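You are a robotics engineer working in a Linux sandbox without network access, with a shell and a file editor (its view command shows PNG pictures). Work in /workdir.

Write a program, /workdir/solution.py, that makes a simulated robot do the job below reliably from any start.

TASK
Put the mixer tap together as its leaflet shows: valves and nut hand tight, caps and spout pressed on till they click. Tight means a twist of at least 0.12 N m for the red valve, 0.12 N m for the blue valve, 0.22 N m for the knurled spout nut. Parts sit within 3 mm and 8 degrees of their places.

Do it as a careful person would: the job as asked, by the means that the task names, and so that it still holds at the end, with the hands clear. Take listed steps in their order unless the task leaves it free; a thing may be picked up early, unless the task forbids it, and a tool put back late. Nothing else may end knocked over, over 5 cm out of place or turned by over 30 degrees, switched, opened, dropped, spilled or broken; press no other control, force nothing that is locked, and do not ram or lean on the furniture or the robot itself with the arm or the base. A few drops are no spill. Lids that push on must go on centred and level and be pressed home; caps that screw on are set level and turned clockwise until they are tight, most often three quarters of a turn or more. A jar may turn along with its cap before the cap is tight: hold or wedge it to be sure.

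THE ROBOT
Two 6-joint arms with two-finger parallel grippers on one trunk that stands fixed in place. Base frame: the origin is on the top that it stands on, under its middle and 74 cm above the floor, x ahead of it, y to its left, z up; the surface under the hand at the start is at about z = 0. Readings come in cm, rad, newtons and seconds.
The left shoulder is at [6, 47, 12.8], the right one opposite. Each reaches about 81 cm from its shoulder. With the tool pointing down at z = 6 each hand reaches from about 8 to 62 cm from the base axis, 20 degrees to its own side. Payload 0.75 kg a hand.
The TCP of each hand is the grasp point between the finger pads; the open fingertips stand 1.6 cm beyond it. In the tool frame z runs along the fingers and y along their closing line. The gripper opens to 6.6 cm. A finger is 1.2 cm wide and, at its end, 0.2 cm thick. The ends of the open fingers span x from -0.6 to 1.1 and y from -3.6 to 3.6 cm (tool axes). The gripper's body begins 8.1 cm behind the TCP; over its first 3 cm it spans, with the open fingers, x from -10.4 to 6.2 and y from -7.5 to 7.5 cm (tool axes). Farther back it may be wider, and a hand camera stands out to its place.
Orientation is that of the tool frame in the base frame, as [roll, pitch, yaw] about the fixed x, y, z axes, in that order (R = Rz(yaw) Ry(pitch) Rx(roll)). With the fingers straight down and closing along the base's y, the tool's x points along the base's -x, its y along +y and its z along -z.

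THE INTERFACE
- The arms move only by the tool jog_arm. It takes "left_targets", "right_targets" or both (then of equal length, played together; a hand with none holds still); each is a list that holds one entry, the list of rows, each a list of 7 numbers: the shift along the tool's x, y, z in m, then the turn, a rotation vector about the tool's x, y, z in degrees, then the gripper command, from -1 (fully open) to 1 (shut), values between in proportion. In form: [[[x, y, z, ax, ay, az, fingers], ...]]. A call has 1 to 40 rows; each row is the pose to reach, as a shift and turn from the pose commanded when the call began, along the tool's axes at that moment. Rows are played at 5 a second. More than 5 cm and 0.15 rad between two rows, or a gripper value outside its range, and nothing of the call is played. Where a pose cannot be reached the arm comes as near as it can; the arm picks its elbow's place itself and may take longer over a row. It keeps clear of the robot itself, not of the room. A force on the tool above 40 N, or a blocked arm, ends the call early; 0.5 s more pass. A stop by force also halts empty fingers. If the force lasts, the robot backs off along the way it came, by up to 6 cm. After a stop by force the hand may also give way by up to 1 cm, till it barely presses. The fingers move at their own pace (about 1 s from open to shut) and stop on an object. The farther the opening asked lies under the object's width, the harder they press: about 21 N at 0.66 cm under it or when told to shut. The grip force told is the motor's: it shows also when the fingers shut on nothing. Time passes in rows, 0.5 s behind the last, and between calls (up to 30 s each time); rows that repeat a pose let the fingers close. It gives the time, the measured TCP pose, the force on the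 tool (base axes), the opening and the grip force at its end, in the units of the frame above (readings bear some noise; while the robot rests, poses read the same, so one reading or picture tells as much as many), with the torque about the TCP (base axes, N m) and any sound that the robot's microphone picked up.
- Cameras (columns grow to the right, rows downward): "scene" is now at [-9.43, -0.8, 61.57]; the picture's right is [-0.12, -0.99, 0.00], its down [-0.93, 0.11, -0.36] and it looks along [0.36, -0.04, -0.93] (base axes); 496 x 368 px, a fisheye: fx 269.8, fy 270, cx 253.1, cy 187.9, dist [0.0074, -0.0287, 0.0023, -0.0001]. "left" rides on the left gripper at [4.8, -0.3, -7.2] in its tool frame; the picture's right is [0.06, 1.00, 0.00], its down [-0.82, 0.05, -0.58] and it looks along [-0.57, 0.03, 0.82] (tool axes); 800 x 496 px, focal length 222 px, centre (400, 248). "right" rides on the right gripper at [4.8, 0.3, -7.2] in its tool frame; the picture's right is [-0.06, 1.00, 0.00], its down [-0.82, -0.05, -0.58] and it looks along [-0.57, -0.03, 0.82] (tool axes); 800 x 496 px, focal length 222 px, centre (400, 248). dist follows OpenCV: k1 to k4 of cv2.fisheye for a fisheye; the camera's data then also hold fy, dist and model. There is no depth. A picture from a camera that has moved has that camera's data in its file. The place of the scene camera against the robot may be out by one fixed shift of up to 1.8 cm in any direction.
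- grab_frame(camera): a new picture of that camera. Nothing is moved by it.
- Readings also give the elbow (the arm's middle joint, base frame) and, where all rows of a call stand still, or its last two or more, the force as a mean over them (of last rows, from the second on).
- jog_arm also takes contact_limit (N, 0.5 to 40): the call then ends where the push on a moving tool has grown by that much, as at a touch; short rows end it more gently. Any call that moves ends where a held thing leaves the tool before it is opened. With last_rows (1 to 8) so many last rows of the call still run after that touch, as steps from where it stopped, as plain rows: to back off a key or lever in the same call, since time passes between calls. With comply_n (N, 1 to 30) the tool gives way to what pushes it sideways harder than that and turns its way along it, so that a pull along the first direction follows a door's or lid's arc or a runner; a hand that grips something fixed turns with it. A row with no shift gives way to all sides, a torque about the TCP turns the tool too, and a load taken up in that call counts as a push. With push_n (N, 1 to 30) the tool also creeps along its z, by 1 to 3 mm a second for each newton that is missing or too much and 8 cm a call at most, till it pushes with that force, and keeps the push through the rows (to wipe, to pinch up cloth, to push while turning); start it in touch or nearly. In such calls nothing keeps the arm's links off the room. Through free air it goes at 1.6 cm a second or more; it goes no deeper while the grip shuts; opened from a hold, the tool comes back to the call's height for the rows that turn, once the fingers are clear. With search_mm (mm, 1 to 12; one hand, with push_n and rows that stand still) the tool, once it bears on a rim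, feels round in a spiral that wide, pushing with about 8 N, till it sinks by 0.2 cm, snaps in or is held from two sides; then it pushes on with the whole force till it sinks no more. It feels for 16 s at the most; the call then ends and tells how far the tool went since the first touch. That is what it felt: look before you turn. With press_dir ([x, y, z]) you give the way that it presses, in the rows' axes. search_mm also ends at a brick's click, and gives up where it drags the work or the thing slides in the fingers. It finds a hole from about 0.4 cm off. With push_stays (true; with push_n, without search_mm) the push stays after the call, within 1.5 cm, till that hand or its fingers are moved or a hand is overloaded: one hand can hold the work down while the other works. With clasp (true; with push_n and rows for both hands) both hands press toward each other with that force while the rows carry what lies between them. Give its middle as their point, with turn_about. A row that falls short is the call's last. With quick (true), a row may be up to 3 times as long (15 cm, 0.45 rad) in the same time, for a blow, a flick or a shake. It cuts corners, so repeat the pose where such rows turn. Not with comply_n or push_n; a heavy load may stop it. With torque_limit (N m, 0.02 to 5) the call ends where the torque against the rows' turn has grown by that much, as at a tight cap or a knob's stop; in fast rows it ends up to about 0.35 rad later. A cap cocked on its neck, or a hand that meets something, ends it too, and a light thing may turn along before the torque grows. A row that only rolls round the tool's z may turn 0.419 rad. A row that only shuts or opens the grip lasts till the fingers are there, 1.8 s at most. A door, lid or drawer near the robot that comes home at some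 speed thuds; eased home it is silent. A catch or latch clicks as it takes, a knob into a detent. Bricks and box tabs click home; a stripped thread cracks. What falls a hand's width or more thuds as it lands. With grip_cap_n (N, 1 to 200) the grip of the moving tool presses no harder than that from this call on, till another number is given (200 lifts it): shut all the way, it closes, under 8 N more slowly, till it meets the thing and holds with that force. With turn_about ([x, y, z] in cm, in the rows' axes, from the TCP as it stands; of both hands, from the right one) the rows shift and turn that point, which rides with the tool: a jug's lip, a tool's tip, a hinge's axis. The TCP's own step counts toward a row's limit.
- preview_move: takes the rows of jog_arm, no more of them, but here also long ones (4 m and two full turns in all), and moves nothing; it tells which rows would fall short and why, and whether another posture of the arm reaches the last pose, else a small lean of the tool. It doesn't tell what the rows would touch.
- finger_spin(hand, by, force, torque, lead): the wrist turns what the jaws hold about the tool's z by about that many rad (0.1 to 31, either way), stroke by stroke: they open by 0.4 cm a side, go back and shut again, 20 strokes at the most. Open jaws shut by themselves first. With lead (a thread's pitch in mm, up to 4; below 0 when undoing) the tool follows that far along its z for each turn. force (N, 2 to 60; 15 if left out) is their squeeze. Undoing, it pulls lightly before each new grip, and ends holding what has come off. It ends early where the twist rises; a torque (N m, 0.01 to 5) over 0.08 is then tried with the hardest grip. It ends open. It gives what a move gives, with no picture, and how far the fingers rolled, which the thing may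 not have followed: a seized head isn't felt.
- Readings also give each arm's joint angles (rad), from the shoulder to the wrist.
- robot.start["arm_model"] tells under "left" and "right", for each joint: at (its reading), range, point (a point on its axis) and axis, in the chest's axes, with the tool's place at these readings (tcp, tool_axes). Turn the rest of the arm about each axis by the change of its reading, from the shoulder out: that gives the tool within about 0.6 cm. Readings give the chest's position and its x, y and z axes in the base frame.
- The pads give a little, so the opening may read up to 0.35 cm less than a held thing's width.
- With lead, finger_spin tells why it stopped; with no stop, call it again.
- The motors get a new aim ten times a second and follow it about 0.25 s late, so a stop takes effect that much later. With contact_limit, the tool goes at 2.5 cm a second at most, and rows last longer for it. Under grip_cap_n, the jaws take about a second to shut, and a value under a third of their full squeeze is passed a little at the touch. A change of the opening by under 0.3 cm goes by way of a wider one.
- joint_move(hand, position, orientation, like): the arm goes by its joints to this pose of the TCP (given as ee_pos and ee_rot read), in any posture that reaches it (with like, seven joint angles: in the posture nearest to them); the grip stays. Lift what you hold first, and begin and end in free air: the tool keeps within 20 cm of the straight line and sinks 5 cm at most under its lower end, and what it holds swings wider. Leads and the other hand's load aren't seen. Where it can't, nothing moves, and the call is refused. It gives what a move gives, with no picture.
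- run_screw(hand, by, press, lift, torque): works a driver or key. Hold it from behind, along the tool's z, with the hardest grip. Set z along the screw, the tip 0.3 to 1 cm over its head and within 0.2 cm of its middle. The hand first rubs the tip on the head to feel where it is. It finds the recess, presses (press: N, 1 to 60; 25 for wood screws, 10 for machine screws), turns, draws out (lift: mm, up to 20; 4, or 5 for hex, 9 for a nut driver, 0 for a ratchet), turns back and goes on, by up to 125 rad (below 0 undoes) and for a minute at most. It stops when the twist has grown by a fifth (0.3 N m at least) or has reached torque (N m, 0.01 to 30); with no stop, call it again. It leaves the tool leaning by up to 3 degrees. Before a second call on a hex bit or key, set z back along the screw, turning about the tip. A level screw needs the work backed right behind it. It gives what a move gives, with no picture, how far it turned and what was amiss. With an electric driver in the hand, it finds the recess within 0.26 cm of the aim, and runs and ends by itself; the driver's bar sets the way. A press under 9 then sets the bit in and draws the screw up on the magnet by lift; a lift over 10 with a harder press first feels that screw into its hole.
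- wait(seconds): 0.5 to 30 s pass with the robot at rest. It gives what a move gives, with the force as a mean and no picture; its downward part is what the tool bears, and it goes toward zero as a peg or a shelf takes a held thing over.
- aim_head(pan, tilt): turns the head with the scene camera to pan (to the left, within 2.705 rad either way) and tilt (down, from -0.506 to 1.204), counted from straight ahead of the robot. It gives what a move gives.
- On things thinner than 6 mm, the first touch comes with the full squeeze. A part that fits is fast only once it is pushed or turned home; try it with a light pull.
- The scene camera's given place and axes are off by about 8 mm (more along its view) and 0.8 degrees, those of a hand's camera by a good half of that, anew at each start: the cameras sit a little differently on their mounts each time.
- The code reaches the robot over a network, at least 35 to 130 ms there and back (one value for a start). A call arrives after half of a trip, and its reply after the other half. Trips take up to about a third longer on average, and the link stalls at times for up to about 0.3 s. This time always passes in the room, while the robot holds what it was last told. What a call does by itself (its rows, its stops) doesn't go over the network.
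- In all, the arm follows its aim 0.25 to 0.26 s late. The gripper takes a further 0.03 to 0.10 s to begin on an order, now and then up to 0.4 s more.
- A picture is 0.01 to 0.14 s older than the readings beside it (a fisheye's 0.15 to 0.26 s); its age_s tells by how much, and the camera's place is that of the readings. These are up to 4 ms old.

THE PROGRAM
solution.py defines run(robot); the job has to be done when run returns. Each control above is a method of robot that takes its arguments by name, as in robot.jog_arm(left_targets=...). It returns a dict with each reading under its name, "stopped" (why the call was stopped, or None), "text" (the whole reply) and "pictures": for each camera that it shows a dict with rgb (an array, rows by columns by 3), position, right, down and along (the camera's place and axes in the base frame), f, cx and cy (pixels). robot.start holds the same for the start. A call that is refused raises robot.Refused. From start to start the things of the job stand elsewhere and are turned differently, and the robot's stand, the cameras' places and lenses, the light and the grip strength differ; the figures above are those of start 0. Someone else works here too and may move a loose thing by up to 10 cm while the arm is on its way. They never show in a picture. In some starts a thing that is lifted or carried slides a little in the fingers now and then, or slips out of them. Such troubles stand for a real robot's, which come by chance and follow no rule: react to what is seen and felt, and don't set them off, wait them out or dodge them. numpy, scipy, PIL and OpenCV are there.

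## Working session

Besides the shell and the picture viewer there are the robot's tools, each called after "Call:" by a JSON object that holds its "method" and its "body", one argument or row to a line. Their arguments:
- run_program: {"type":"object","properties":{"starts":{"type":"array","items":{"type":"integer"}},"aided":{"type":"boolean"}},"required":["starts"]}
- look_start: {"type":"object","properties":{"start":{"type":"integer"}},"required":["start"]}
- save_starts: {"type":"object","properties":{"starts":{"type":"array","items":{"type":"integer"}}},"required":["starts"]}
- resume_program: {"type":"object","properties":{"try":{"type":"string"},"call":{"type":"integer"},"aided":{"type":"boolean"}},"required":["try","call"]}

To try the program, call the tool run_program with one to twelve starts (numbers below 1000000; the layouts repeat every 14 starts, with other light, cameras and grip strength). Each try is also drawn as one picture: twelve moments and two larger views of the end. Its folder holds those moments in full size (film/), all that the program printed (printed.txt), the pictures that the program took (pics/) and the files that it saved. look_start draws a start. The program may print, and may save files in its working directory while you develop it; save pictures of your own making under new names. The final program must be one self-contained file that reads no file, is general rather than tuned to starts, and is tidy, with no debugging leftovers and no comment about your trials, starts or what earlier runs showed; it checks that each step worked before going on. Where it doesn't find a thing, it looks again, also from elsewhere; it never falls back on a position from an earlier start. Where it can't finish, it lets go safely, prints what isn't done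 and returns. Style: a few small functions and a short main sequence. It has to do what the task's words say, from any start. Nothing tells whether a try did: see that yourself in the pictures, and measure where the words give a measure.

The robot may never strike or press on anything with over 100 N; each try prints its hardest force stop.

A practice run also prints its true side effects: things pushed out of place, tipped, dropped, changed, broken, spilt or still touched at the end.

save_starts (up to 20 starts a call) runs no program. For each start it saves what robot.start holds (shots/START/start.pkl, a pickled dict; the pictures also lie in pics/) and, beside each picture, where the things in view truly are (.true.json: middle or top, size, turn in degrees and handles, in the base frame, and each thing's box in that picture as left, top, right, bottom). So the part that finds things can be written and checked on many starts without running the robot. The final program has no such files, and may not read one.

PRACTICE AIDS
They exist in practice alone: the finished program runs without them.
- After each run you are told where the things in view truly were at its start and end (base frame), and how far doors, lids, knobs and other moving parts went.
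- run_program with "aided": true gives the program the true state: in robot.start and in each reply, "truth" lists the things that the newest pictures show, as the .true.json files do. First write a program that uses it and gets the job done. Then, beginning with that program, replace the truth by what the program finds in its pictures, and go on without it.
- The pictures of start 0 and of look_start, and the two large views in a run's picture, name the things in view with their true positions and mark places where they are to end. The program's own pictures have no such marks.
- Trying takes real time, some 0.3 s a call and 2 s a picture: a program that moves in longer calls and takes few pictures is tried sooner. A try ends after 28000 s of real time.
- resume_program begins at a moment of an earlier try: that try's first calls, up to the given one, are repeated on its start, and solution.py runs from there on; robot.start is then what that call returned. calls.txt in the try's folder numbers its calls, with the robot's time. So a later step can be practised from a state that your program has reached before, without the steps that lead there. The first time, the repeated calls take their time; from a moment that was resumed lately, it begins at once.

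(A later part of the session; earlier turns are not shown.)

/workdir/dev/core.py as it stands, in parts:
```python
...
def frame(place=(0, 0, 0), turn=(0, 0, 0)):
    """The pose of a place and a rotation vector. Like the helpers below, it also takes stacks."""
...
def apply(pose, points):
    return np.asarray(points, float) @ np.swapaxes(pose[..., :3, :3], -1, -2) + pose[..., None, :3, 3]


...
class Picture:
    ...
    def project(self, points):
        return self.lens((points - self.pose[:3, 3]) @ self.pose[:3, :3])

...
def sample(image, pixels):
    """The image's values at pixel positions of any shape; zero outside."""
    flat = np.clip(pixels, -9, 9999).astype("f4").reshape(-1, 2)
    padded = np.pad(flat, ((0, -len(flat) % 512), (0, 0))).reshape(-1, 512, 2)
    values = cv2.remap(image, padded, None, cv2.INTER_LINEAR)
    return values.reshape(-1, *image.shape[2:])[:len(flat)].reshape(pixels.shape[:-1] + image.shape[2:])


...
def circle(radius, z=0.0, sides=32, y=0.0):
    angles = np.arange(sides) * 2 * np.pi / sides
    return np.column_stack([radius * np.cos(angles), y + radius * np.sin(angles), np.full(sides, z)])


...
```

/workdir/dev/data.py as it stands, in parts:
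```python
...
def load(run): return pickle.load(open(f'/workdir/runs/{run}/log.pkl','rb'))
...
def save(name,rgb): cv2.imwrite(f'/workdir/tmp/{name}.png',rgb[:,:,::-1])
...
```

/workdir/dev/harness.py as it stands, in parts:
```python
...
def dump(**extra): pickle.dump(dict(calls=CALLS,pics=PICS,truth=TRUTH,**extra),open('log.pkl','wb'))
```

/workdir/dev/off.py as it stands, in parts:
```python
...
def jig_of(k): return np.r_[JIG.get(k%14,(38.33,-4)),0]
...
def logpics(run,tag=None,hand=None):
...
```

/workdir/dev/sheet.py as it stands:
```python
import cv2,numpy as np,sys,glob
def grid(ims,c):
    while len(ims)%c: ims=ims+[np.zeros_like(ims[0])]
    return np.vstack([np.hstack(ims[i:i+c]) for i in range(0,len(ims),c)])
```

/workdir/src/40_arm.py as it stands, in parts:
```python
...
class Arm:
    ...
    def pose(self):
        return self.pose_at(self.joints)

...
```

View /workdir/start0/pics/000_scene.png

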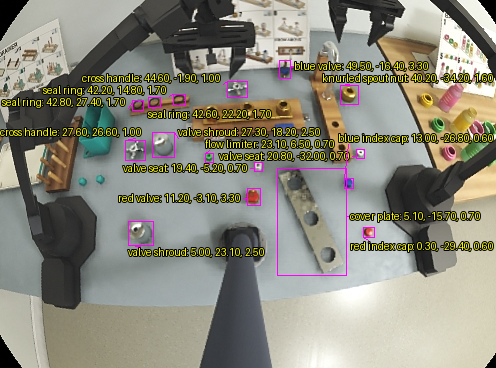

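```bash
cd /workdir && cat dev/data.py dev/servo.py dev/t.py; ls runs/010_start0 runs/010_start0/* | head -70; ls shots shots/0; cat runs/010_start0/calls.txt | head -20
```

```text
import sys; sys.path.insert(0,'/workdir/dev')
from probe import *
from sheet import grid
import glob
np.set_printoptions(precision=2,suppress=True,linewidth=200)
def load(run): return pickle.load(open(f'/workdir/runs/{run}/log.pkl','rb'))
def pics(run,tag=None,hand=None):
    out=[]
    for e in load(run):
        if e['name']=='pic' and (tag is None or e['tag']==tag) and (hand is None or e['hand']==hand):
            p=unpack(e['r']['pictures'][e['hand']]); p['e']=e; p['hand']=e['hand']; out.append(p)
    return out
def save(name,rgb): cv2.imwrite(f'/workdir/tmp/{name}.png',rgb[:,:,::-1])
def zoom(im,x0,y0,x1,y1,k,ticks=20):
    z=cv2.resize(np.ascontiguousarray(im[y0:y1,x0:x1]),None,fx=k,fy=k,interpolation=cv2.INTER_CUBIC)
    if ticks:
        for x in range(-(-x0//ticks)*ticks,x1,ticks):
            X=int((x-x0+.5)*k); cv2.line(z,(X,0),(X,6),(255,0,255),1); cv2.putText(z,str(x),(X-12,18),0,0.35,(255,0,255),1)
        for y in range(-(-y0//ticks)*ticks,y1,ticks):
            Y=int((y-y0+.5)*k); cv2.line(z,(0,Y),(6,Y),(255,0,255),1); cv2.putText(z,str(y),(8,Y+4),0,0.35,(255,0,255),1)
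    return z
import os
if os.path.basename(sys.argv[0]) not in ('robot_link.py',):
    for _f in ('a','b','c'):
        if os.path.exists(f'/workdir/tmp/{_f}.png'): os.remove(f'/workdir/tmp/{_f}.png')
from off import *
def moves(run):
    L=load(run); out=[]
    class R: start={**L['calls'][0]['r']}
    for h in SIDE:
        a=C.Arm.__new__(C.Arm); a.name=h; a.side=1 if h=='left' else -1; a.shoulder=np.array([6,47*a.side,12.8]); a.read(R.start); cmd=None; prev=None; first=True
        cmd=a.forward(a.joints); epoch=0
        for c in L['calls'][1:]:
            if c['name']=='jog_arm' and h+'_targets' in c['kw']:
                rows=np.array(c['kw'][h+'_targets'][0]); tw=np.c_[rows[:,:3]*100,np.radians(rows[:,3:6])]; q0=a.joints
                cs=a.inverse(cmd@C.twist(np.vstack([np.zeros(6),tw]))); a.read(c['r']); cmd=cmd@C.twist(tw[-1])
                if c['r']['stopped'] or any('reach' in k for k in c['r']): break
                out.append(dict(run=run,h=h,q=a.joints,c=cs[-1],dq=a.joints-q0,dc=cs[-1]-cs[max(-3,-len(cs))],kw=[k for k in c['kw'] if 'targ' not in k],n=len(rows)))
    return out
if __name__=='__main__':
  for k in (3,11,13,8):
    M=moves(f'009_start{k}')
    for h in SIDE:
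        m=[x for x in M if x['h']==h]; e=np.array([x['q']-x['c'] for x in m])*1000; q=np.array([x['q'] for x in m]); dq=np.array([x['dq'] for x in m]); dc=np.array([x['dc'] for x in m])
        s=''
        for j in range(6):
            ok=(abs(dq[:,j])>.01)&(np.sign(dq[:,j])==np.sign(dc[:,j])); w=np.sign(dq[ok,j])
            lever=(np.sin(q[:,1]+.196)+.8*np.sin(q[:,1]+q[:,2]))[ok]
            A=np.c_[np.ones(len(w)),-w]
            if j==1: A=np.c_[A,lever,-w*lever]
            x=np.linalg.lstsq(A,e[ok,j],rcond=None)[0]; s+=f' j{j} {x.round(1)} {np.std(e[ok,j]-A@x):.1f}'
        print(k,h[0],len(m),s)
from off import *
def mk(h):
    a=C.Arm.__new__(C.Arm); a.name=h; a.side=1 if h=='left' else -1; a.shoulder=np.array([6,47*a.side,12.8]); return a
np.set_printoptions(precision=1,suppress=True,linewidth=200)
for k,h in ((6,'right'),):
    L=load(f'010_start{k}'); a=mk(h); a.read(L['calls'][0]['r']); cmd=a.forward(a.joints); cl=a.joints; t0=0
    for c in L['calls'][1:]:
        if c['name']=='jog_arm' and h+'_targets' in c['kw']:
            rows=np.array(c['kw'][h+'_targets'][0]); tw=np.c_[rows[:,:3]*100,np.radians(rows[:,3:6])]; q0=a.joints
            a.read(c['r']); cmd=cmd@C.twist(tw[-1]); cq=a.inverse(cmd)
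            if c['tag']=='funnel': print(len(rows),'%.1f'%(c['r']['time']-t0),'dc',(cq-cl)*1000,'dq',(a.joints-q0)*1000,'e',(a.joints-cq)*1000)
            cl=cq
        t0=c['r'].get('time',t0)
runs/010_start0/calls.txt
runs/010_start0/film.png
runs/010_start0/log.pkl
runs/010_start0/printed.txt
runs/010_start0/solution.py

runs/010_start0:
calls.txt
film
film.png
log.pkl
pics
printed.txt
solution.py

runs/010_start0/film:
00_0s.png
01_13s.png
02_27s.png
03_51s.png
04_70s.png
05_82s.png
06_101s.png
07_114s.png
08_139s.png
09_169s.png
10_189s.png
11_215s.png

runs/010_start0/pics:
000_left.json
000_left.png
000_right.json
000_right.png
000_scene.json
000_scene.png
005_scene.json
005_scene.png
006_left.json
006_left.png
008_left.json
008_left.png
010_left.json
010_left.png
013_left.json
013_left.png
015_left.json
015_left.png
018_left.json
018_left.png
020_left.json
020_left.png
023_left.json
023_left.png
025_left.json
025_left.png
028_left.json
028_left.png
030_left.json
030_left.png
034_left.json
034_left.png
037_left.json
037_left.png
039_left.json
039_left.png
042_left.json
042_left.png
044_left.json
044_left.png
shots:
0
1
10
11
12
13
2
3
4
5
6
7
8
9

shots/0:
pics
start.pkl
1 3.2 s jog_arm
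2 5.1 s jog_arm
3 6.3 s aim_head
4 6.5 s grab_frame
5 7.3 s grab_frame
6 8.9 s jog_arm
7 9.0 s grab_frame
8 11.1 s jog_arm
9 11.2 s grab_frame
10 13.5 s jog_arm
11 13.6 s grab_frame
12 16.9 s jog_arm
13 17.1 s grab_frame
14 21.0 s jog_arm
15 21.1 s grab_frame
16 22.4 s jog_arm
17 22.6 s grab_frame
18 26.8 s jog_arm
19 27.0 s grab_frame
20 29.7 s jog_arm
```

```bash
cd /workdir && ls -la tmp pics | head -60; cat > dev/t.py <<'E'
from off import *
P=logpics('010_start0','survey','left')
ims=[cv2.resize(p.rgb[::-1,::-1],None,fx=.6,fy=.6,interpolation=cv2.INTER_AREA) for p in P]
save('a',np.vstack([np.hstack(ims[i*4:i*4+4]) for i in range(4)]))
E
python dev/t.py
```

```text
pics:
total 8
drwxr-xr-x 2 agent agent 4096 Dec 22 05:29 .
drwxr-xr-x 9 agent agent 4096 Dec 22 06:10 ..

tmp:
total 5708
drwxr-xr-x 2 agent agent    4096 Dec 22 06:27 .
drwxr-xr-x 9 agent agent    4096 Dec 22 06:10 ..
-rw-r--r-- 1 agent agent     629 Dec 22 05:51 G.pkl
-rw-r--r-- 1 agent agent  212954 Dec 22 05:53 cal.pkl
-rw-r--r-- 1 agent agent    1094 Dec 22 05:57 jigs.pkl
-rw-r--r-- 1 agent agent 1716899 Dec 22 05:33 m0.png
-rw-r--r-- 1 agent agent 2169659 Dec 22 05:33 m1.png
-rw-r--r-- 1 agent agent 1722878 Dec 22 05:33 s0.png
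```

View /workdir/tmp/a.png

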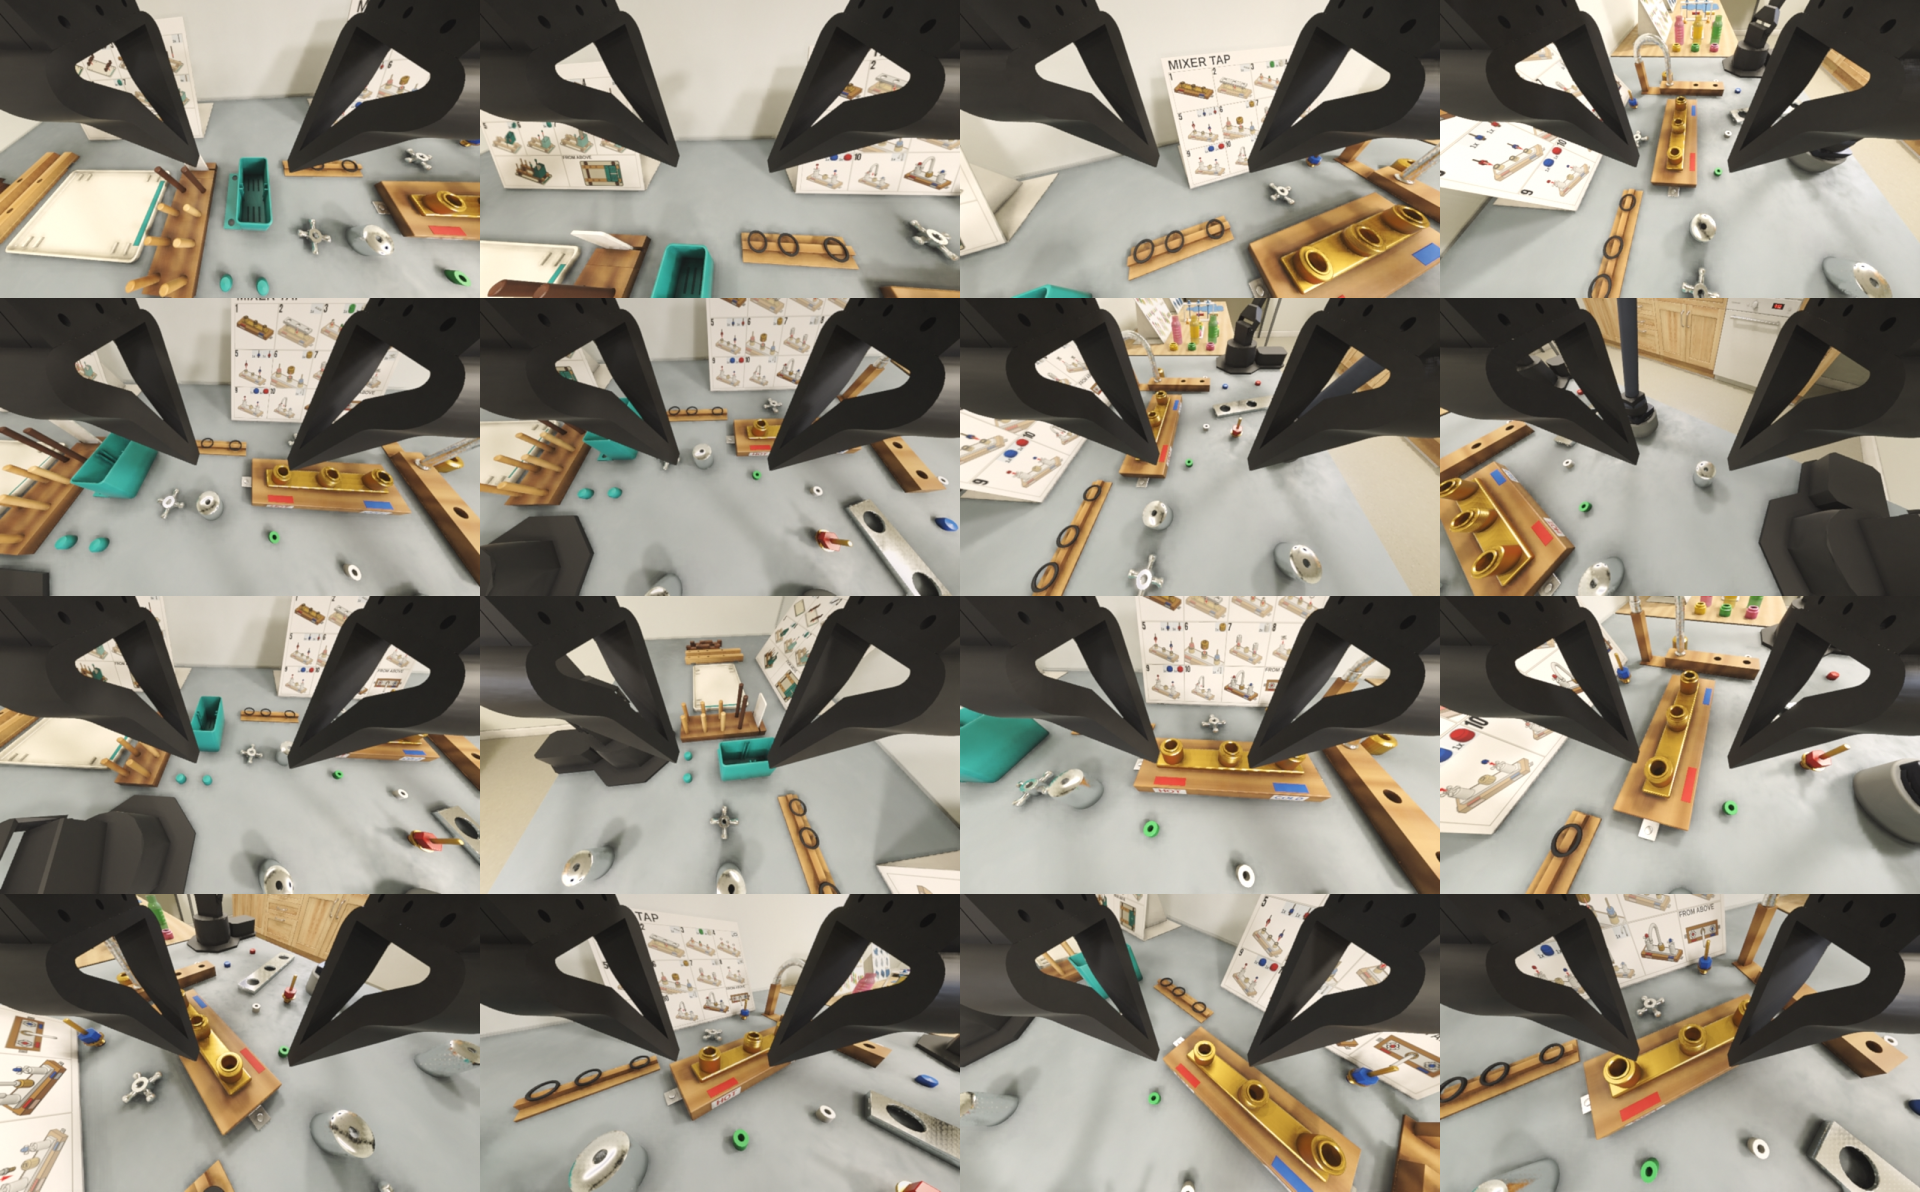

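```bash
cd /workdir && cat > dev/t.py <<'E'
from off import *
import json
names={'cover plate':'P','valve seat':'s','flow limiter':'g','seal ring':'o','red valve':'RV','blue valve':'BV','knurled spout nut':'N','valve shroud':'SH','cross handle':'H','red index cap':'rc','blue index cap':'bc'}
ims=[]
for k in range(14):
    T={}
    for f in glob.glob(f'/workdir/shots/{k}/pics/*.true.json'):
        d=json.load(open(f)); 
        if k==0 and not T: print(str(d)[:900])
        for t in (d if isinstance(d,list) else d.get('things',[])):
            T[t['name'],tuple(t.get('centre',t.get('middle',[0])))]=t
    run=f'010_start{k}' if os.path.exists(f'/workdir/runs/010_start{k}') else f'009_start{k}'
    T.update(load(run)['truth'] if k not in (3,11) else {})
    pickle.dump(T,open(f'/workdir/tmp/truth{k}.pkl','wb'))
    print(k,jig_of(k),len(T),sorted({n for n,c in T}-set(names)))
E
python dev/t.py; sed -n 1,40p runs/010_start0/printed.txt
```

```text
{'time_s': 0.0, 'things': [{'name': 'cover plate', 'centre': [5.1, -15.7, 0.7], 'size': [24.6, 5.2, 1.3], 'yaw': -164.0, 'tilt': 0, 'foot_top_z': [0.0, 1.3], 'box': [277, 168, 346, 275]}, {'name': 'valve seat', 'centre': [20.8, -32.0, 0.7], 'size': [1.7, 1.7, 1.4], 'yaw': -116.0, 'tilt': 0, 'foot_top_z': [0.0, 1.4], 'box': [356, 149, 364, 158]}, {'name': 'seal ring', 'centre': [42.8, 27.4, 1.7], 'size': [3.4, 3.4, 0.4], 'yaw': -94.0, 'tilt': 0, 'foot_top_z': [1.5, 1.9], 'box': [132, 100, 143, 110]}, {'name': 'valve seat', 'centre': [19.4, -5.2, 0.7], 'size': [1.7, 1.7, 1.4], 'yaw': -65.0, 'tilt': 0, 'foot_top_z': [0.0, 1.4], 'box': [254, 162, 262, 171]}, {'name': 'seal ring', 'centre': [42.6, 22.2, 1.7], 'size': [3.4, 3.4, 0.4], 'yaw': -95.0, 'tilt': 0, 'foot_top_z': [1.5, 1.9], 'box': [148, 97, 160, 107]}, {'name': 'flow limiter',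 'centre': [23.1, 6.5, 0.7], 'size': [1.7, 1.7, 1.4], 'ya
0 [33.33 -4.    0.  ] 16 []
1 [38.33 -4.    0.  ] 21 ['mixer tap leaflet', 'peg tip', 'pink collar', 'swan neck spout']
2 [33.33 -9.    0.  ] 22 ['cutlery pot', 'long peg', 'mixer tap leaflet', 'peg tip', 'short peg', 'swan neck spout']
3 [38.33 -4.    0.  ] 16 ['mixer tap leaflet', 'swan neck spout']
4 [38.33 -4.    0.  ] 17 ['swan neck spout']
5 [38.33 -4.    0.  ] 23 ['cutlery pot', 'mixer tap leaflet', 'peg tip', 'short peg', 'swan neck spout']
6 [33.33 -4.    0.  ] 16 []
7 [33.33 -9.    0.  ] 17 ['swan neck spout']
8 [38.33 -4.    0.  ] 17 ['swan neck spout']
9 [33.33 -9.    0.  ] 17 ['swan neck spout']
10 [ 38.33 -14.     0.  ] 23 ['cutlery pot', 'long peg', 'peg tip', 'short peg', 'swan neck spout']
11 [38.33 -4.    0.  ] 16 ['swan neck spout']
12 [38.33 -4.    0.  ] 17 ['swan neck spout']
13 [38.33 -4.    0.  ] 18 ['short peg', 'swan neck spout']
0.60 - - 48 48 52 - 50 45 - - 48 52 52 49 54 54
0.56 50 - 48 53 48 48 49 43 - - 48 50 51 42 52 53
rms [0.98 0.4  1.73 0.77 0.48 1.08 0.39 0.19 0.34]
```

```bash
cd /workdir && cat > dev/t.py <<'E'
from off import *
names={'cover plate':'P','valve seat':'s','flow limiter':'g','seal ring':'o','red valve':'RV','blue valve':'BV','knurled spout nut':'N','valve shroud':'SH','cross handle':'H','red index cap':'rc','blue index cap':'bc','swan neck spout':'SP'}
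ims=[];K=4.2
def px(x,y): return int((58-y)*K),int((68-x)*K)
for k in range(14):
    T=pickle.load(open(f'/workdir/tmp/truth{k}.pkl','rb')); im=np.full((int(80*K),int(116*K),3),255,'u1'); J=jig_of(k)
    def rect(c,s,yaw,col):
        p=C.apply(C.frame([*c[:2],0],[0,0,np.radians(yaw)]),[(a*s[0]/2,b*s[1]/2,0) for a,b in ((1,1),(1,-1),(-1,-1),(-1,1))]); cv2.polylines(im,[np.array([px(*q[:2]) for q in p])],True,col,1)
    rect(J,(10,28.6),0,(150,100,0))
    for s in (1,-1):
        cv2.circle(im,px(6,47*s),int(11*K),(0,0,0),1); cv2.circle(im,px(6,47*s),int(56*K),(200,200,255),1); cv2.circle(im,px(6,47*s),int(17*K),(200,200,255),1)
    cv2.circle(im,px(0,0),int(6.5*K),(0,0,0),1)
    for (n,c),t in T.items():
        col=(255,0,0) if 'red' in n else (0,0,255) if 'blue' in n else (0,0,0) if n in names else (0,160,160)
        if abs(t['size'][0]-t['size'][1])>.5: rect(c,t['size'],t['yaw'],col)
        else: cv2.circle(im,px(*c[:2]),int(t['size'][0]/2*K),col,1)
        cv2.putText(im,names.get(n,''),tuple(np.array(px(*c[:2]))+(7,4)),0,.4,col,1)
    cv2.putText(im,str(k),(5,20),0,.7,(0,0,0),2); im[0]=0; im[:,0]=0; ims.append(im)
ims+=[ims[0]*0]*2
save('a',np.vstack([np.hstack(ims[i*4:i*4+4]) for i in range(4)]))
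E
python dev/t.py
```

```text
(no output)
```

View /workdir/tmp/a.png

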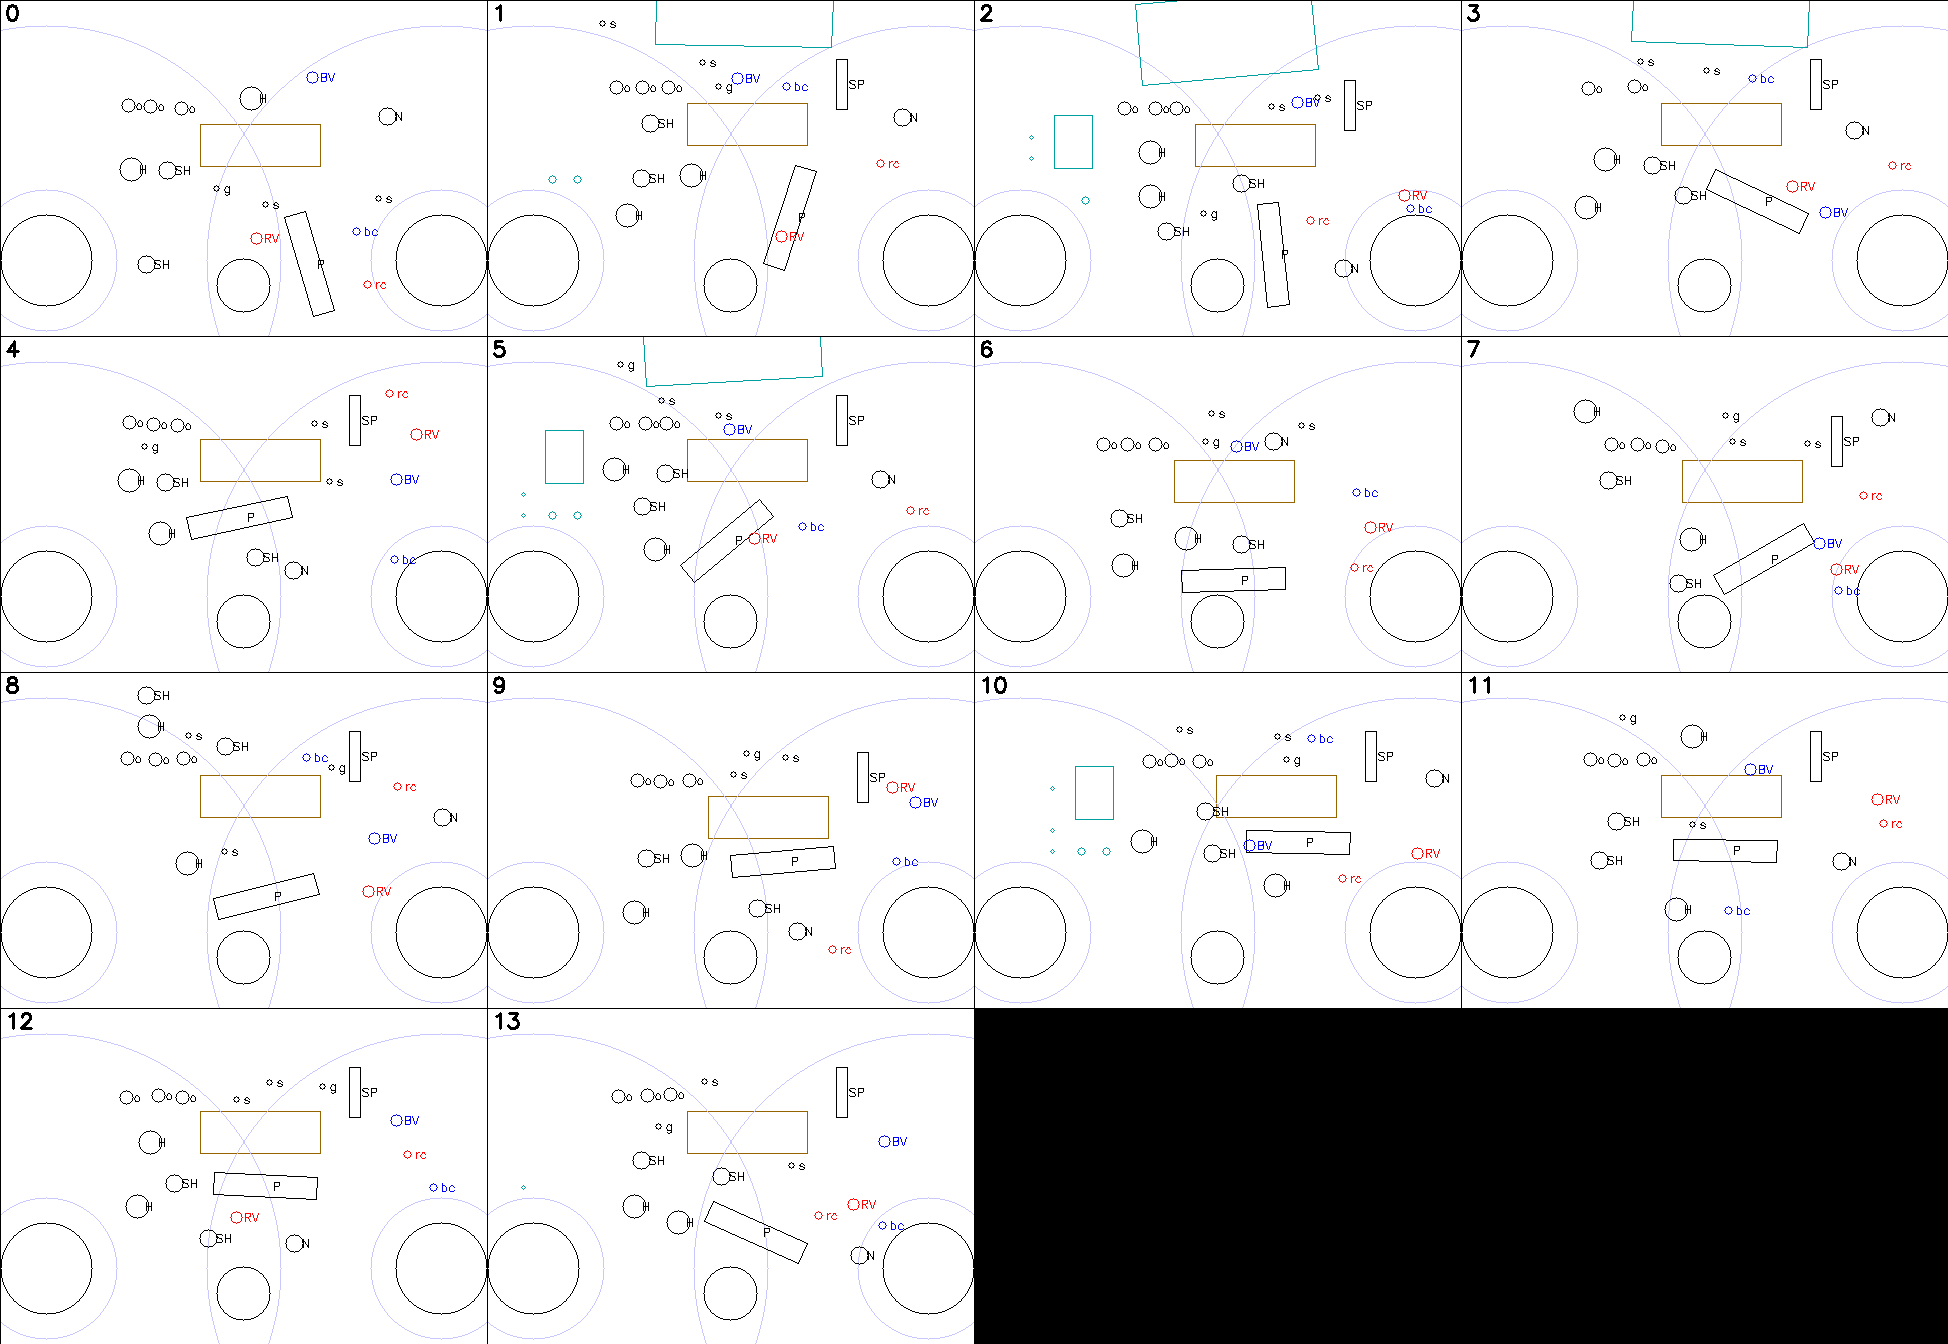

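```bash
cd /workdir && cat dev/meas.py; cat runs/009_start3/solution.py; python - <<'E'
import pickle
T=pickle.load(open('/workdir/tmp/truth2.pkl','rb'))
for (n,c),t in T.items():
    if n in('mixer tap leaflet','swan neck spout','cutlery pot','long peg','short peg','knurled spout nut','red valve','cross handle','valve shroud','red index cap'): print({k:v for k,v in t.items() if k!='box'})
E
```

```text
from off import *
import vis as V
from vis import cyl,lathe,disc,box,Solid,circle
from ba import refine_geometry
def old(p):
    o=V.Pic({**p.data,'rgb':p.rgb}); o.T=p.pose.copy(); o.free=p.free; o.src=p; return o
ns=lambda G:type('G',(),G)
def valve(G,col='blue'):
    g=ns(G); return [lathe(col,(g.rp-.08,0),(g.rp,.08),(g.rp,g.zp)),cyl('brass',g.rs,g.zp,g.f0),cyl('brass',1.55,g.f0,g.f1),cyl(col,g.R,g.f1,g.zh,n=6),disc('rim',g.R,g.zh,n=6),cyl('brass',g.r,g.zh,6.6)]
def rod(r,a,b,z,k,r2=None):
    X=np.vstack([circle(r,a,12),circle(r2 or r,b,12)])[:,[2,0,1]]+[0,0,z]; return Solid(X@C.about('z',k*np.pi/2)[:3,:3].T,'any')
def handle(G):
    g=ns(G); return [cyl('chrome',g.R,0,2),disc('rim',g.R,2),disc('any',g.r,2.01)]+[rod(g.rs,g.R-.1,g.L,g.z,k) for k in range(4)]+[rod(g.rk,g.L,g.E,g.z,k,g.re) for k in range(4)]
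def shroud(G):
    g=ns(G); return [lathe('chrome',(2.2,0),(g.r1,g.z1)),lathe('rim',(g.r1,g.z1),(g.r2,5)),disc('any',g.r,5)]
def nut(G):
    g=ns(G); return [lathe('brass',(2.08,0),(2.2,.15),(2.2,g.z1)),lathe('rim',(2.2,g.z1),(g.r2,3.2)),disc('any',g.r,g.zr+.01)]
def cap(G):
    g=ns(G); return [lathe('red',(1.1,0),(1.1,g.z1),(g.r2,g.z2),(g.r3,1.25))]
def plate(G):
    g=ns(G); return [box('chrome',(-g.L,g.L),(-2.6,2.6),(0,1.3)),box('rim',(-g.L,g.L),(-2.6,2.6),(1.3,1.31))]+[Solid(circle(g.r,1.31,at=(x,0)).tolist()+circle(g.r,1.32,at=(x,0)).tolist(),'any') for x in(-g.sp,0,g.sp)]
def spout(G):
    g=ns(G); S=[cyl('chrome',g.rc,g.c0,g.c1),cyl('chrome',g.r,g.c1,g.za)]
    sec=lambda a:C.apply(C.frame((g.R,0,g.za))@C.about('y',a)@C.frame((-g.R,0,0)),circle(g.r,0,16))
    A=np.linspace(0,np.pi,9)
    S+=[Solid(np.vstack([sec(a),sec(b)]),'chrome') for a,b in zip(A,A[1:])]
    return S+[cyl('chrome',g.r,g.zo,g.za,at=(2*g.R,0))]
def start(p,name,k):
    c=[t for t in p.truth or [] if name in t['name']]
    if not c: return None
    t=min(c,key=lambda t:np.linalg.norm(np.array(t['centre'])-jig_of(k)-p.pose[:3,3])); return t
JOBS=dict(valve=(valve,dict(rp=.85,zp=.4,rs=.85,f0=1.45,f1=1.7,R=1.33,zh=3.0,r=.4),[(3,'blue valve')],6.6),
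 handle=(handle,dict(R=1.05,r=.5,rs=.36,L=2.1,z=1.15,rk=.5,E=2.85,re=.5),[(3,'handle'),(13,'handle')],2),
 shroud=(shroud,dict(r1=1.95,z1=4.6,r2=1.2,r=.5),[(3,'shroud')],5),nut=(nut,dict(z1=2.7,r2=1.4,r=.9,zr=3.2),[(11,'nut')],3.2),
 cap=(cap,dict(z1=.5,r2=.9,z2=1.05,r3=.4),[(11,'red index')],1.25),plate=(plate,dict(L=12.3,r=1.8,sp=9),[(8,'plate')],1.3))
if __name__=='__main__':
  ims=[]
  for nm in sys.argv[1:]:
    mk,G,src,H=JOBS[nm]; items=[]
    for k,name in src:
        for p in logpics(f'009_start{k}',name):
            t=start(p,name,k)
            if t is None or t['tilt']>5: continue
            T=C.frame(np.array(t['centre'])-jig_of(k)-[0,0,H/2],[0,0,np.radians(t['yaw'])]); o=old(p); best=(0,)
            if np.linalg.norm(T[:3,3]-p.pose[:3,3])>22: continue
            for tr in range(12):
                T0=T@C.twist(np.random.default_rng(tr).normal(size=6)*[.15,.15,.15,0,0,.5*(nm=='valve')]*(tr>0))
                T2,q,E=V.fit(o,mk(G),T0,[.4,.4,.4,.02,.02,.3],reaches=(8,5,3,2),gap=3)
                if q>best[0]: best=(q,T2)
            if best[0]>.2: items.append([o,best[1],[.3,.3,.3,.01,.01,.1]])
    qs=refine_geometry(mk,G,[k for k in G if k!='zr'],items,(4,3,3,2,2,2),gsig=.2); print(nm,np.array(qs))
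    for i in np.linspace(0,len(items)-1,5).round().astype(int):
        o,T,_=items[i]; r=150 if nm=='plate' else 75; kk=1 if nm=='plate' else 2
        ims.append(crop(o.src,C.apply(T,[(0,0,H/2)])[0],r,kk,V.draw(o,mk(G),T,k=kk,col=(255,0,255),gap=3)))
  save('a',grid(ims,5))
import sys; sys.path.insert(0,'/workdir/dev')
from exp import *
LIST={3:[('blue valve',(18,-29),1.9,4.2,0),('handle',(30,24),.4,5,45),('shroud',(22,5),2.5,6.4,0)],
      11:[('nut',(23,-33),1.2,6.4,0),('red index',(32,-43),.4,4,0),('seal',(47,22),1.25,5,0)],
      13:[('blue index',(16,-36),.4,4,0),('handle',(21,23),.4,6.6,0),('seat',(30,-14),.6,3,0)],
      8:[('plate',(15,-5),.3,6.6,0),('red valve',(16,-30),1.9,4.2,0)]}
def run(robot):
    robot=Proxy(robot); arms=[]
    try:
        arms=setup(robot)
        for name,near,tip,op,dyaw in LIST[START]:
            p,t=min(truth(name),key=lambda e:norm(e[0][:2]+JIGAT[:2]-near)); a,b=arms if near[1]>-3 else arms[::-1]
            yaw=natural(a,p)
            if name=='handle': yaw+=wrap(rad(t['yaw']+dyaw)-yaw,np.pi/2)
            if name=='plate': yaw+=wrap(rad(t['yaw'])-yaw,np.pi)
            if name=='seal': yaw=-np.pi/2
            P=pointing((*p[:2],tip+1.6),yaw)@frame((-.2,0,0)); print(name,p,t['yaw'],a.name,a.reaches(P))
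            hi=up(16)@P
            if not a.reaches(hi): hi=up(10)@P
            S['tag']=name+' table'; a.move(hi,opening=6.6); a.move(up(max(2,t['size'][2]-tip+.5))@P@frame((-2,0,0))); a.look()
            a.move(up(max(2,t['size'][2]-tip+.5))@P,opening=op); r=a.move(P,step=1,contact_limit=8); print(' down',r['stopped'],(a.pose-P)[:3,3]); a.look()
            a.grip(0); print(' width',a.width,S['last'][a.name+'_grasp_force']); S['tag']=name+' held'; a.look()
            r=a.move(hi); print(' up',r['stopped'],a.width)
            show=a.base@pointing((27,0,20),-a.side*.8); r=a.move(show); print(' show',r['stopped'],a.width); a.look()
            S['tag']=name+' shown'; d=14 if name=='plate' else 4
            V=b.base@pointing((27,(d+7)*b.side,19),-b.side*np.pi/2,rad(85)); V1=b.base@pointing((27,d*b.side,19),-b.side*np.pi/2,rad(85))
            b.move(V); r=b.move(V1); print(' watch',r['stopped'],b.reaches(V1)); b.look(); a.look()
            a.move(a.base@pointing((27,0,21),-a.side*np.pi/2,rad(35))); b.look(); a.look()
            a.move(show); b.move(V); b.look()
            a.move(a.base@pointing((27,0,20),-a.side*np.pi/2)); b.look(); b.move(park(b))
            a.move(hi); a.move(up(1)@P); r=a.move(up(-.3)@P,step=.3,contact_limit=3); print(' back',r['stopped'],(a.pose-P)[:3,3],a.width); a.grip(op); a.move(hi); a.move(park(a),opening=6.6)
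        a=arms[1]; S['tag']='spout'
        for x,y,z,yaw,lean in ((-4,-18,14,-10,40),(4,-12,15,-70,35),(2,-32,14,50,40),(4,-23,22,0,10),(4,-23,22,90,0)) if START==8 else ():
            P=pointing((x,y,z),rad(yaw),rad(lean)); print(a.reaches(P))
            if a.reaches(P): a.move(pointing((x-3,y,23),rad(yaw),rad(lean)),P); a.look(); a.move(pointing((x-3,y,23),rad(yaw),rad(lean)))
    except Exception as e: print(traceback.format_exc()[-400:])
    finally: dump(arms=[strip(a) for a in arms])
{'name': 'valve shroud', 'centre': [24.3, -5.8, 2.5], 'size': [4.4, 4.4, 5.0], 'yaw': 177.0, 'tilt': 0, 'foot_top_z': [0.0, 5.0]}
{'name': 'cross handle', 'centre': [31.6, 15.9, 1.0], 'size': [5.8, 5.8, 2.0], 'yaw': 94.0, 'tilt': 0, 'foot_top_z': [0.0, 2.0]}
{'name': 'valve shroud', 'centre': [13.0, 12.2, 2.5], 'size': [4.4, 4.4, 5.0], 'yaw': -175.0, 'tilt': 0, 'foot_top_z': [0.0, 5.0]}
{'name': 'cross handle', 'centre': [21.2, 15.9, 1.0], 'size': [5.8, 5.8, 2.0], 'yaw': 39.0, 'tilt': 0, 'foot_top_z': [0.0, 2.0]}
{'name': 'red valve', 'centre': [21.4, -44.6, 3.3], 'size': [3.1, 3.1, 6.6], 'yaw': -148.0, 'tilt': 0, 'foot_top_z': [0.0, 6.6]}
{'name': 'red index cap', 'centre': [15.4, -22.1, 0.6], 'size': [2.2, 2.2, 1.2], 'yaw': -174.0, 'tilt': 0, 'foot_top_z': [0.0, 1.3]}
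{'name': 'knurled spout nut', 'centre': [4.0, -29.9, 1.6], 'size': [4.4, 4.4, 3.2], 'yaw': 123.0, 'tilt': 0, 'foot_top_z': [0.0, 3.2]}
{'name': 'swan neck spout', 'centre': [42.9, -31.5, 9.1], 'size': [2.7, 12.1, 17.1], 'yaw': 90.0, 'tilt': 0, 'foot_top_z': [0.6, 17.7]}
{'name': 'long peg', 'centre': [35.2, 44.4, 6.7], 'size': [1.2, 1.2, 12.5], 'yaw': -90.0, 'tilt': 0, 'foot_top_z': [0.4, 12.9]}
{'name': 'short peg', 'centre': [30.2, 44.4, 4.4], 'size': [1.2, 1.2, 8.0], 'yaw': -90.0, 'tilt': 0, 'foot_top_z': [0.4, 8.4]}
{'name': 'cutlery pot', 'centre': [34.2, 34.4, 4.3], 'size': [9.1, 12.4, 8.5], 'yaw': -90.0, 'tilt': 0, 'foot_top_z': [0.0, 8.5]}
{'name': 'mixer tap leaflet', 'centre': [59.2, -2.3, 13.3], 'size': [42.0, 19.3, 26.5], 'yaw': -85.0, 'tilt': 0, 'foot_top_z': [0.0, 26.5]}
```

```bash
cd /workdir && ls runs/009_start8/film; cat > dev/t.py <<'E'
from off import *
P=logpics('009_start8','plate shown')
print([(p.hand,p.n) for p in P])
ims=[p.rgb[::-1,::-1] for p in P if p.hand=='left']
f=sorted(glob.glob('/workdir/runs/009_start8/film/*'))
a=[cv2.imread(x)[:,:,::-1] for x in f[5:9]]; print(a[0].shape)
save('a',grid([cv2.resize(x,(800,496)) for x in ims[:2]+a],2))
E
python dev/t.py
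```

```text
00_0s.png
01_6s.png
02_24s.png
03_36s.png
04_57s.png
05_69s.png
06_94s.png
07_107s.png
08_125s.png
09_140s.png
10_168s.png
11_179s.png
[('left', 54), ('right', 55), ('left', 57), ('right', 58), ('left', 61), ('left', 63)]
(400, 640, 3)
```

View /workdir/tmp/a.png

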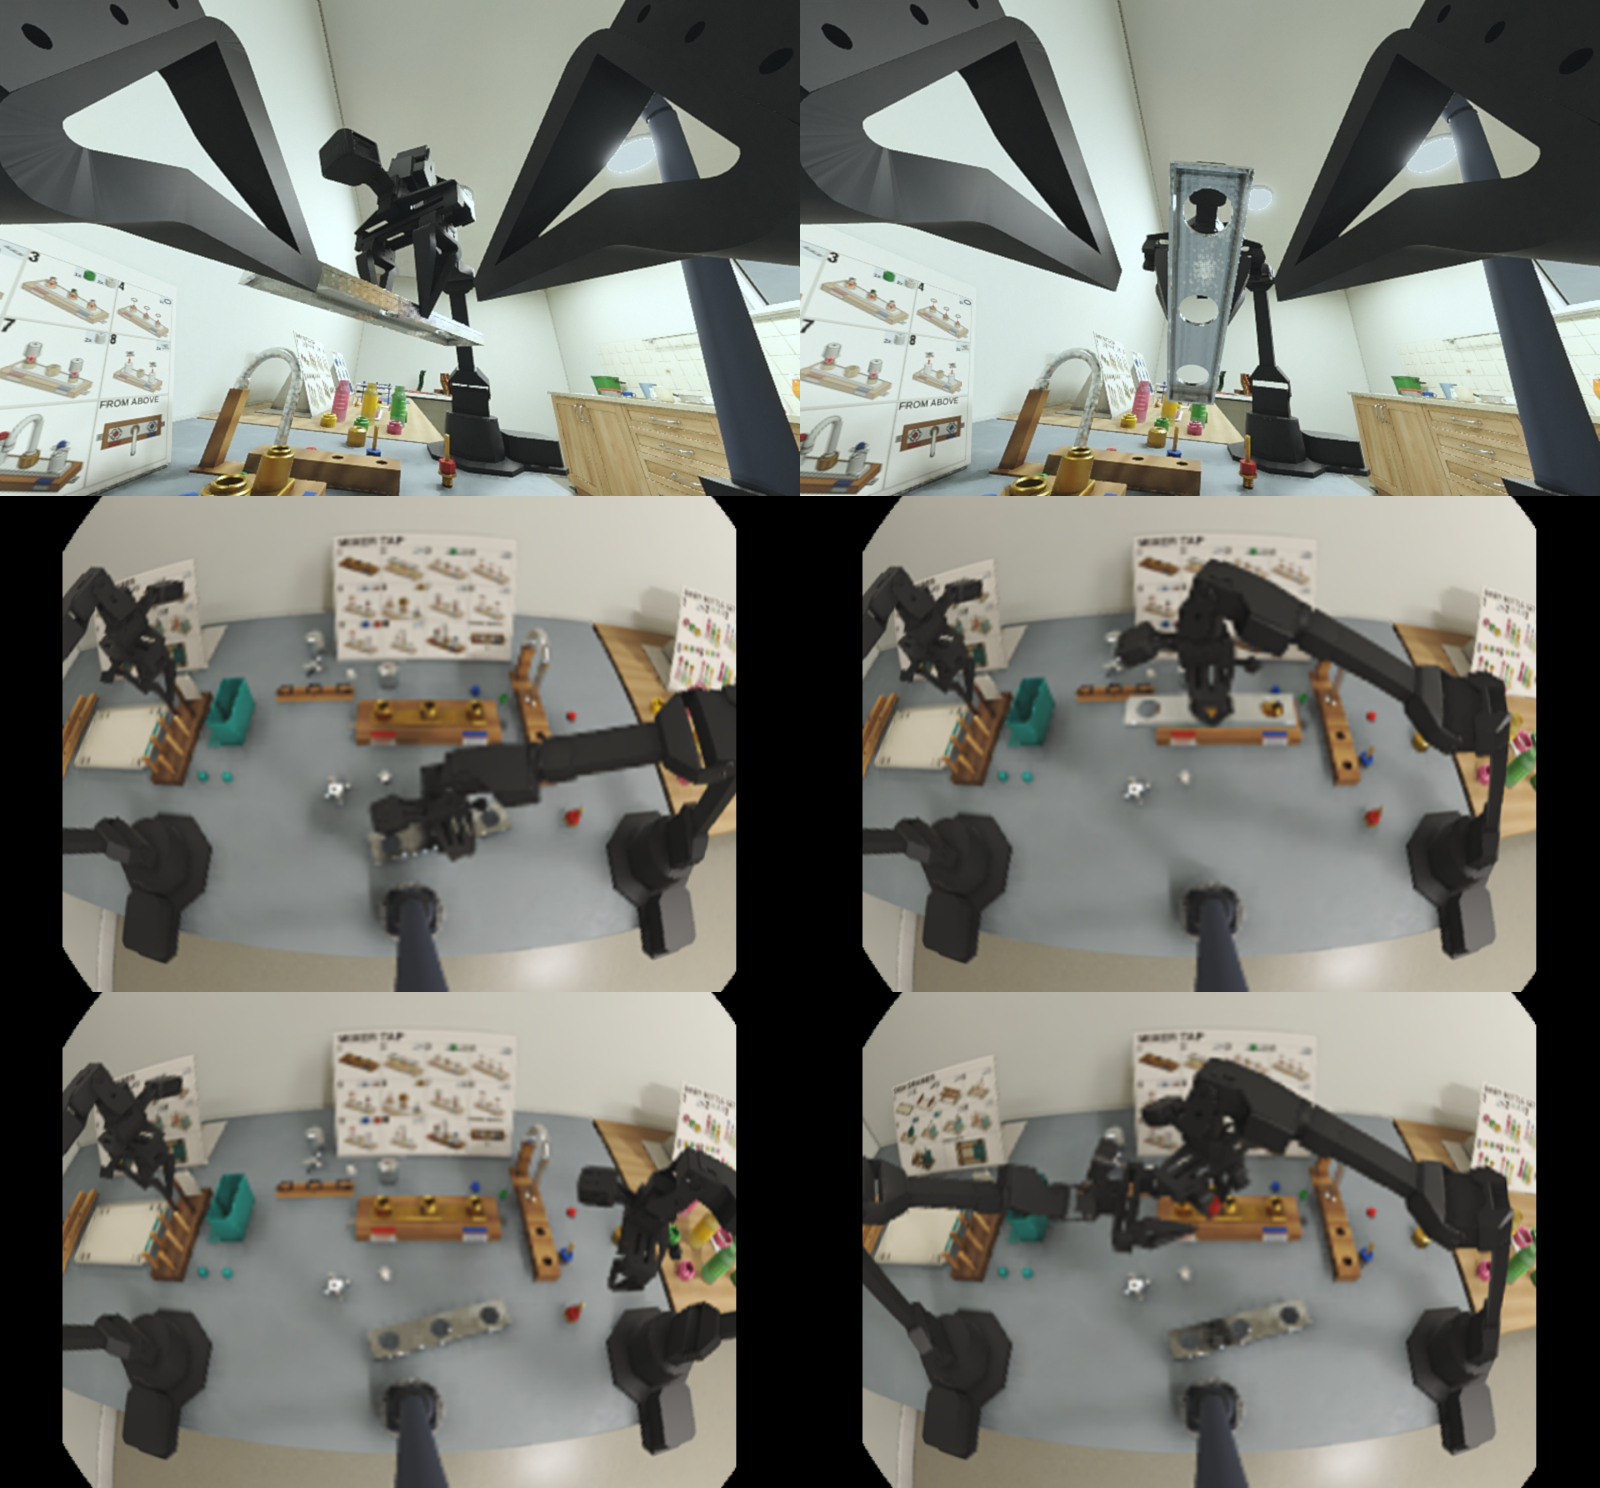

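```bash
cd /workdir && cat > dev/t.py <<'E'
from off import *
# rack and stand close-ups with a metric grid
ims=[]
def rect(p,z,x0,x1,y0,y1,k=24):
    X,Y=np.meshgrid(np.arange(x1,x0,-1/k),np.arange(y1,y0,-1/k),indexing='ij')
    im=C.sample(p.rgb,p.project(np.stack([X,Y,X*0+z],-1))).copy()
    for x in range(int(x0)+1,int(x1)+1): cv2.line(im,(0,int((x1-x)*k)),(6,int((x1-x)*k)),(255,0,255),1); cv2.putText(im,str(x),(8,int((x1-x)*k)+3),0,.3,(255,0,255))
    for y in range(int(y0)+1,int(y1)+1,2): cv2.line(im,(int((y1-y)*k),0),(int((y1-y)*k),6),(255,0,255),1); cv2.putText(im,str(y),(int((y1-y)*k)-5,16),0,.3,(255,0,255))
    return im
P=logpics('009_start11','seal table')
for p in P: print(p.pose[:3,3])
a=[cv2.resize(p.rgb[::-1,::-1][150:,150:650],None,fx=1.5,fy=1.5) for p in P]
Q=logpics('009_start8','spout'); print([p.pose[:3,3] for p in Q])
a+=[cv2.resize(p.rgb[::-1,::-1][150:,150:650],None,fx=1.5,fy=1.5) for p in Q[:4]]
save('a',grid(a,2))
E
python dev/t.py
```

```text
[ 8.24 28.04 12.38]
[ 8.15 29.64 10.47]
[array([-12.33, -16.24,  16.61]), array([ 1.55, -4.11, 18.43]), array([ -3.7 , -38.17,  16.62]), array([ -1.99, -22.29,  28.68]), array([  3.17, -27.86,  29.62])]
```

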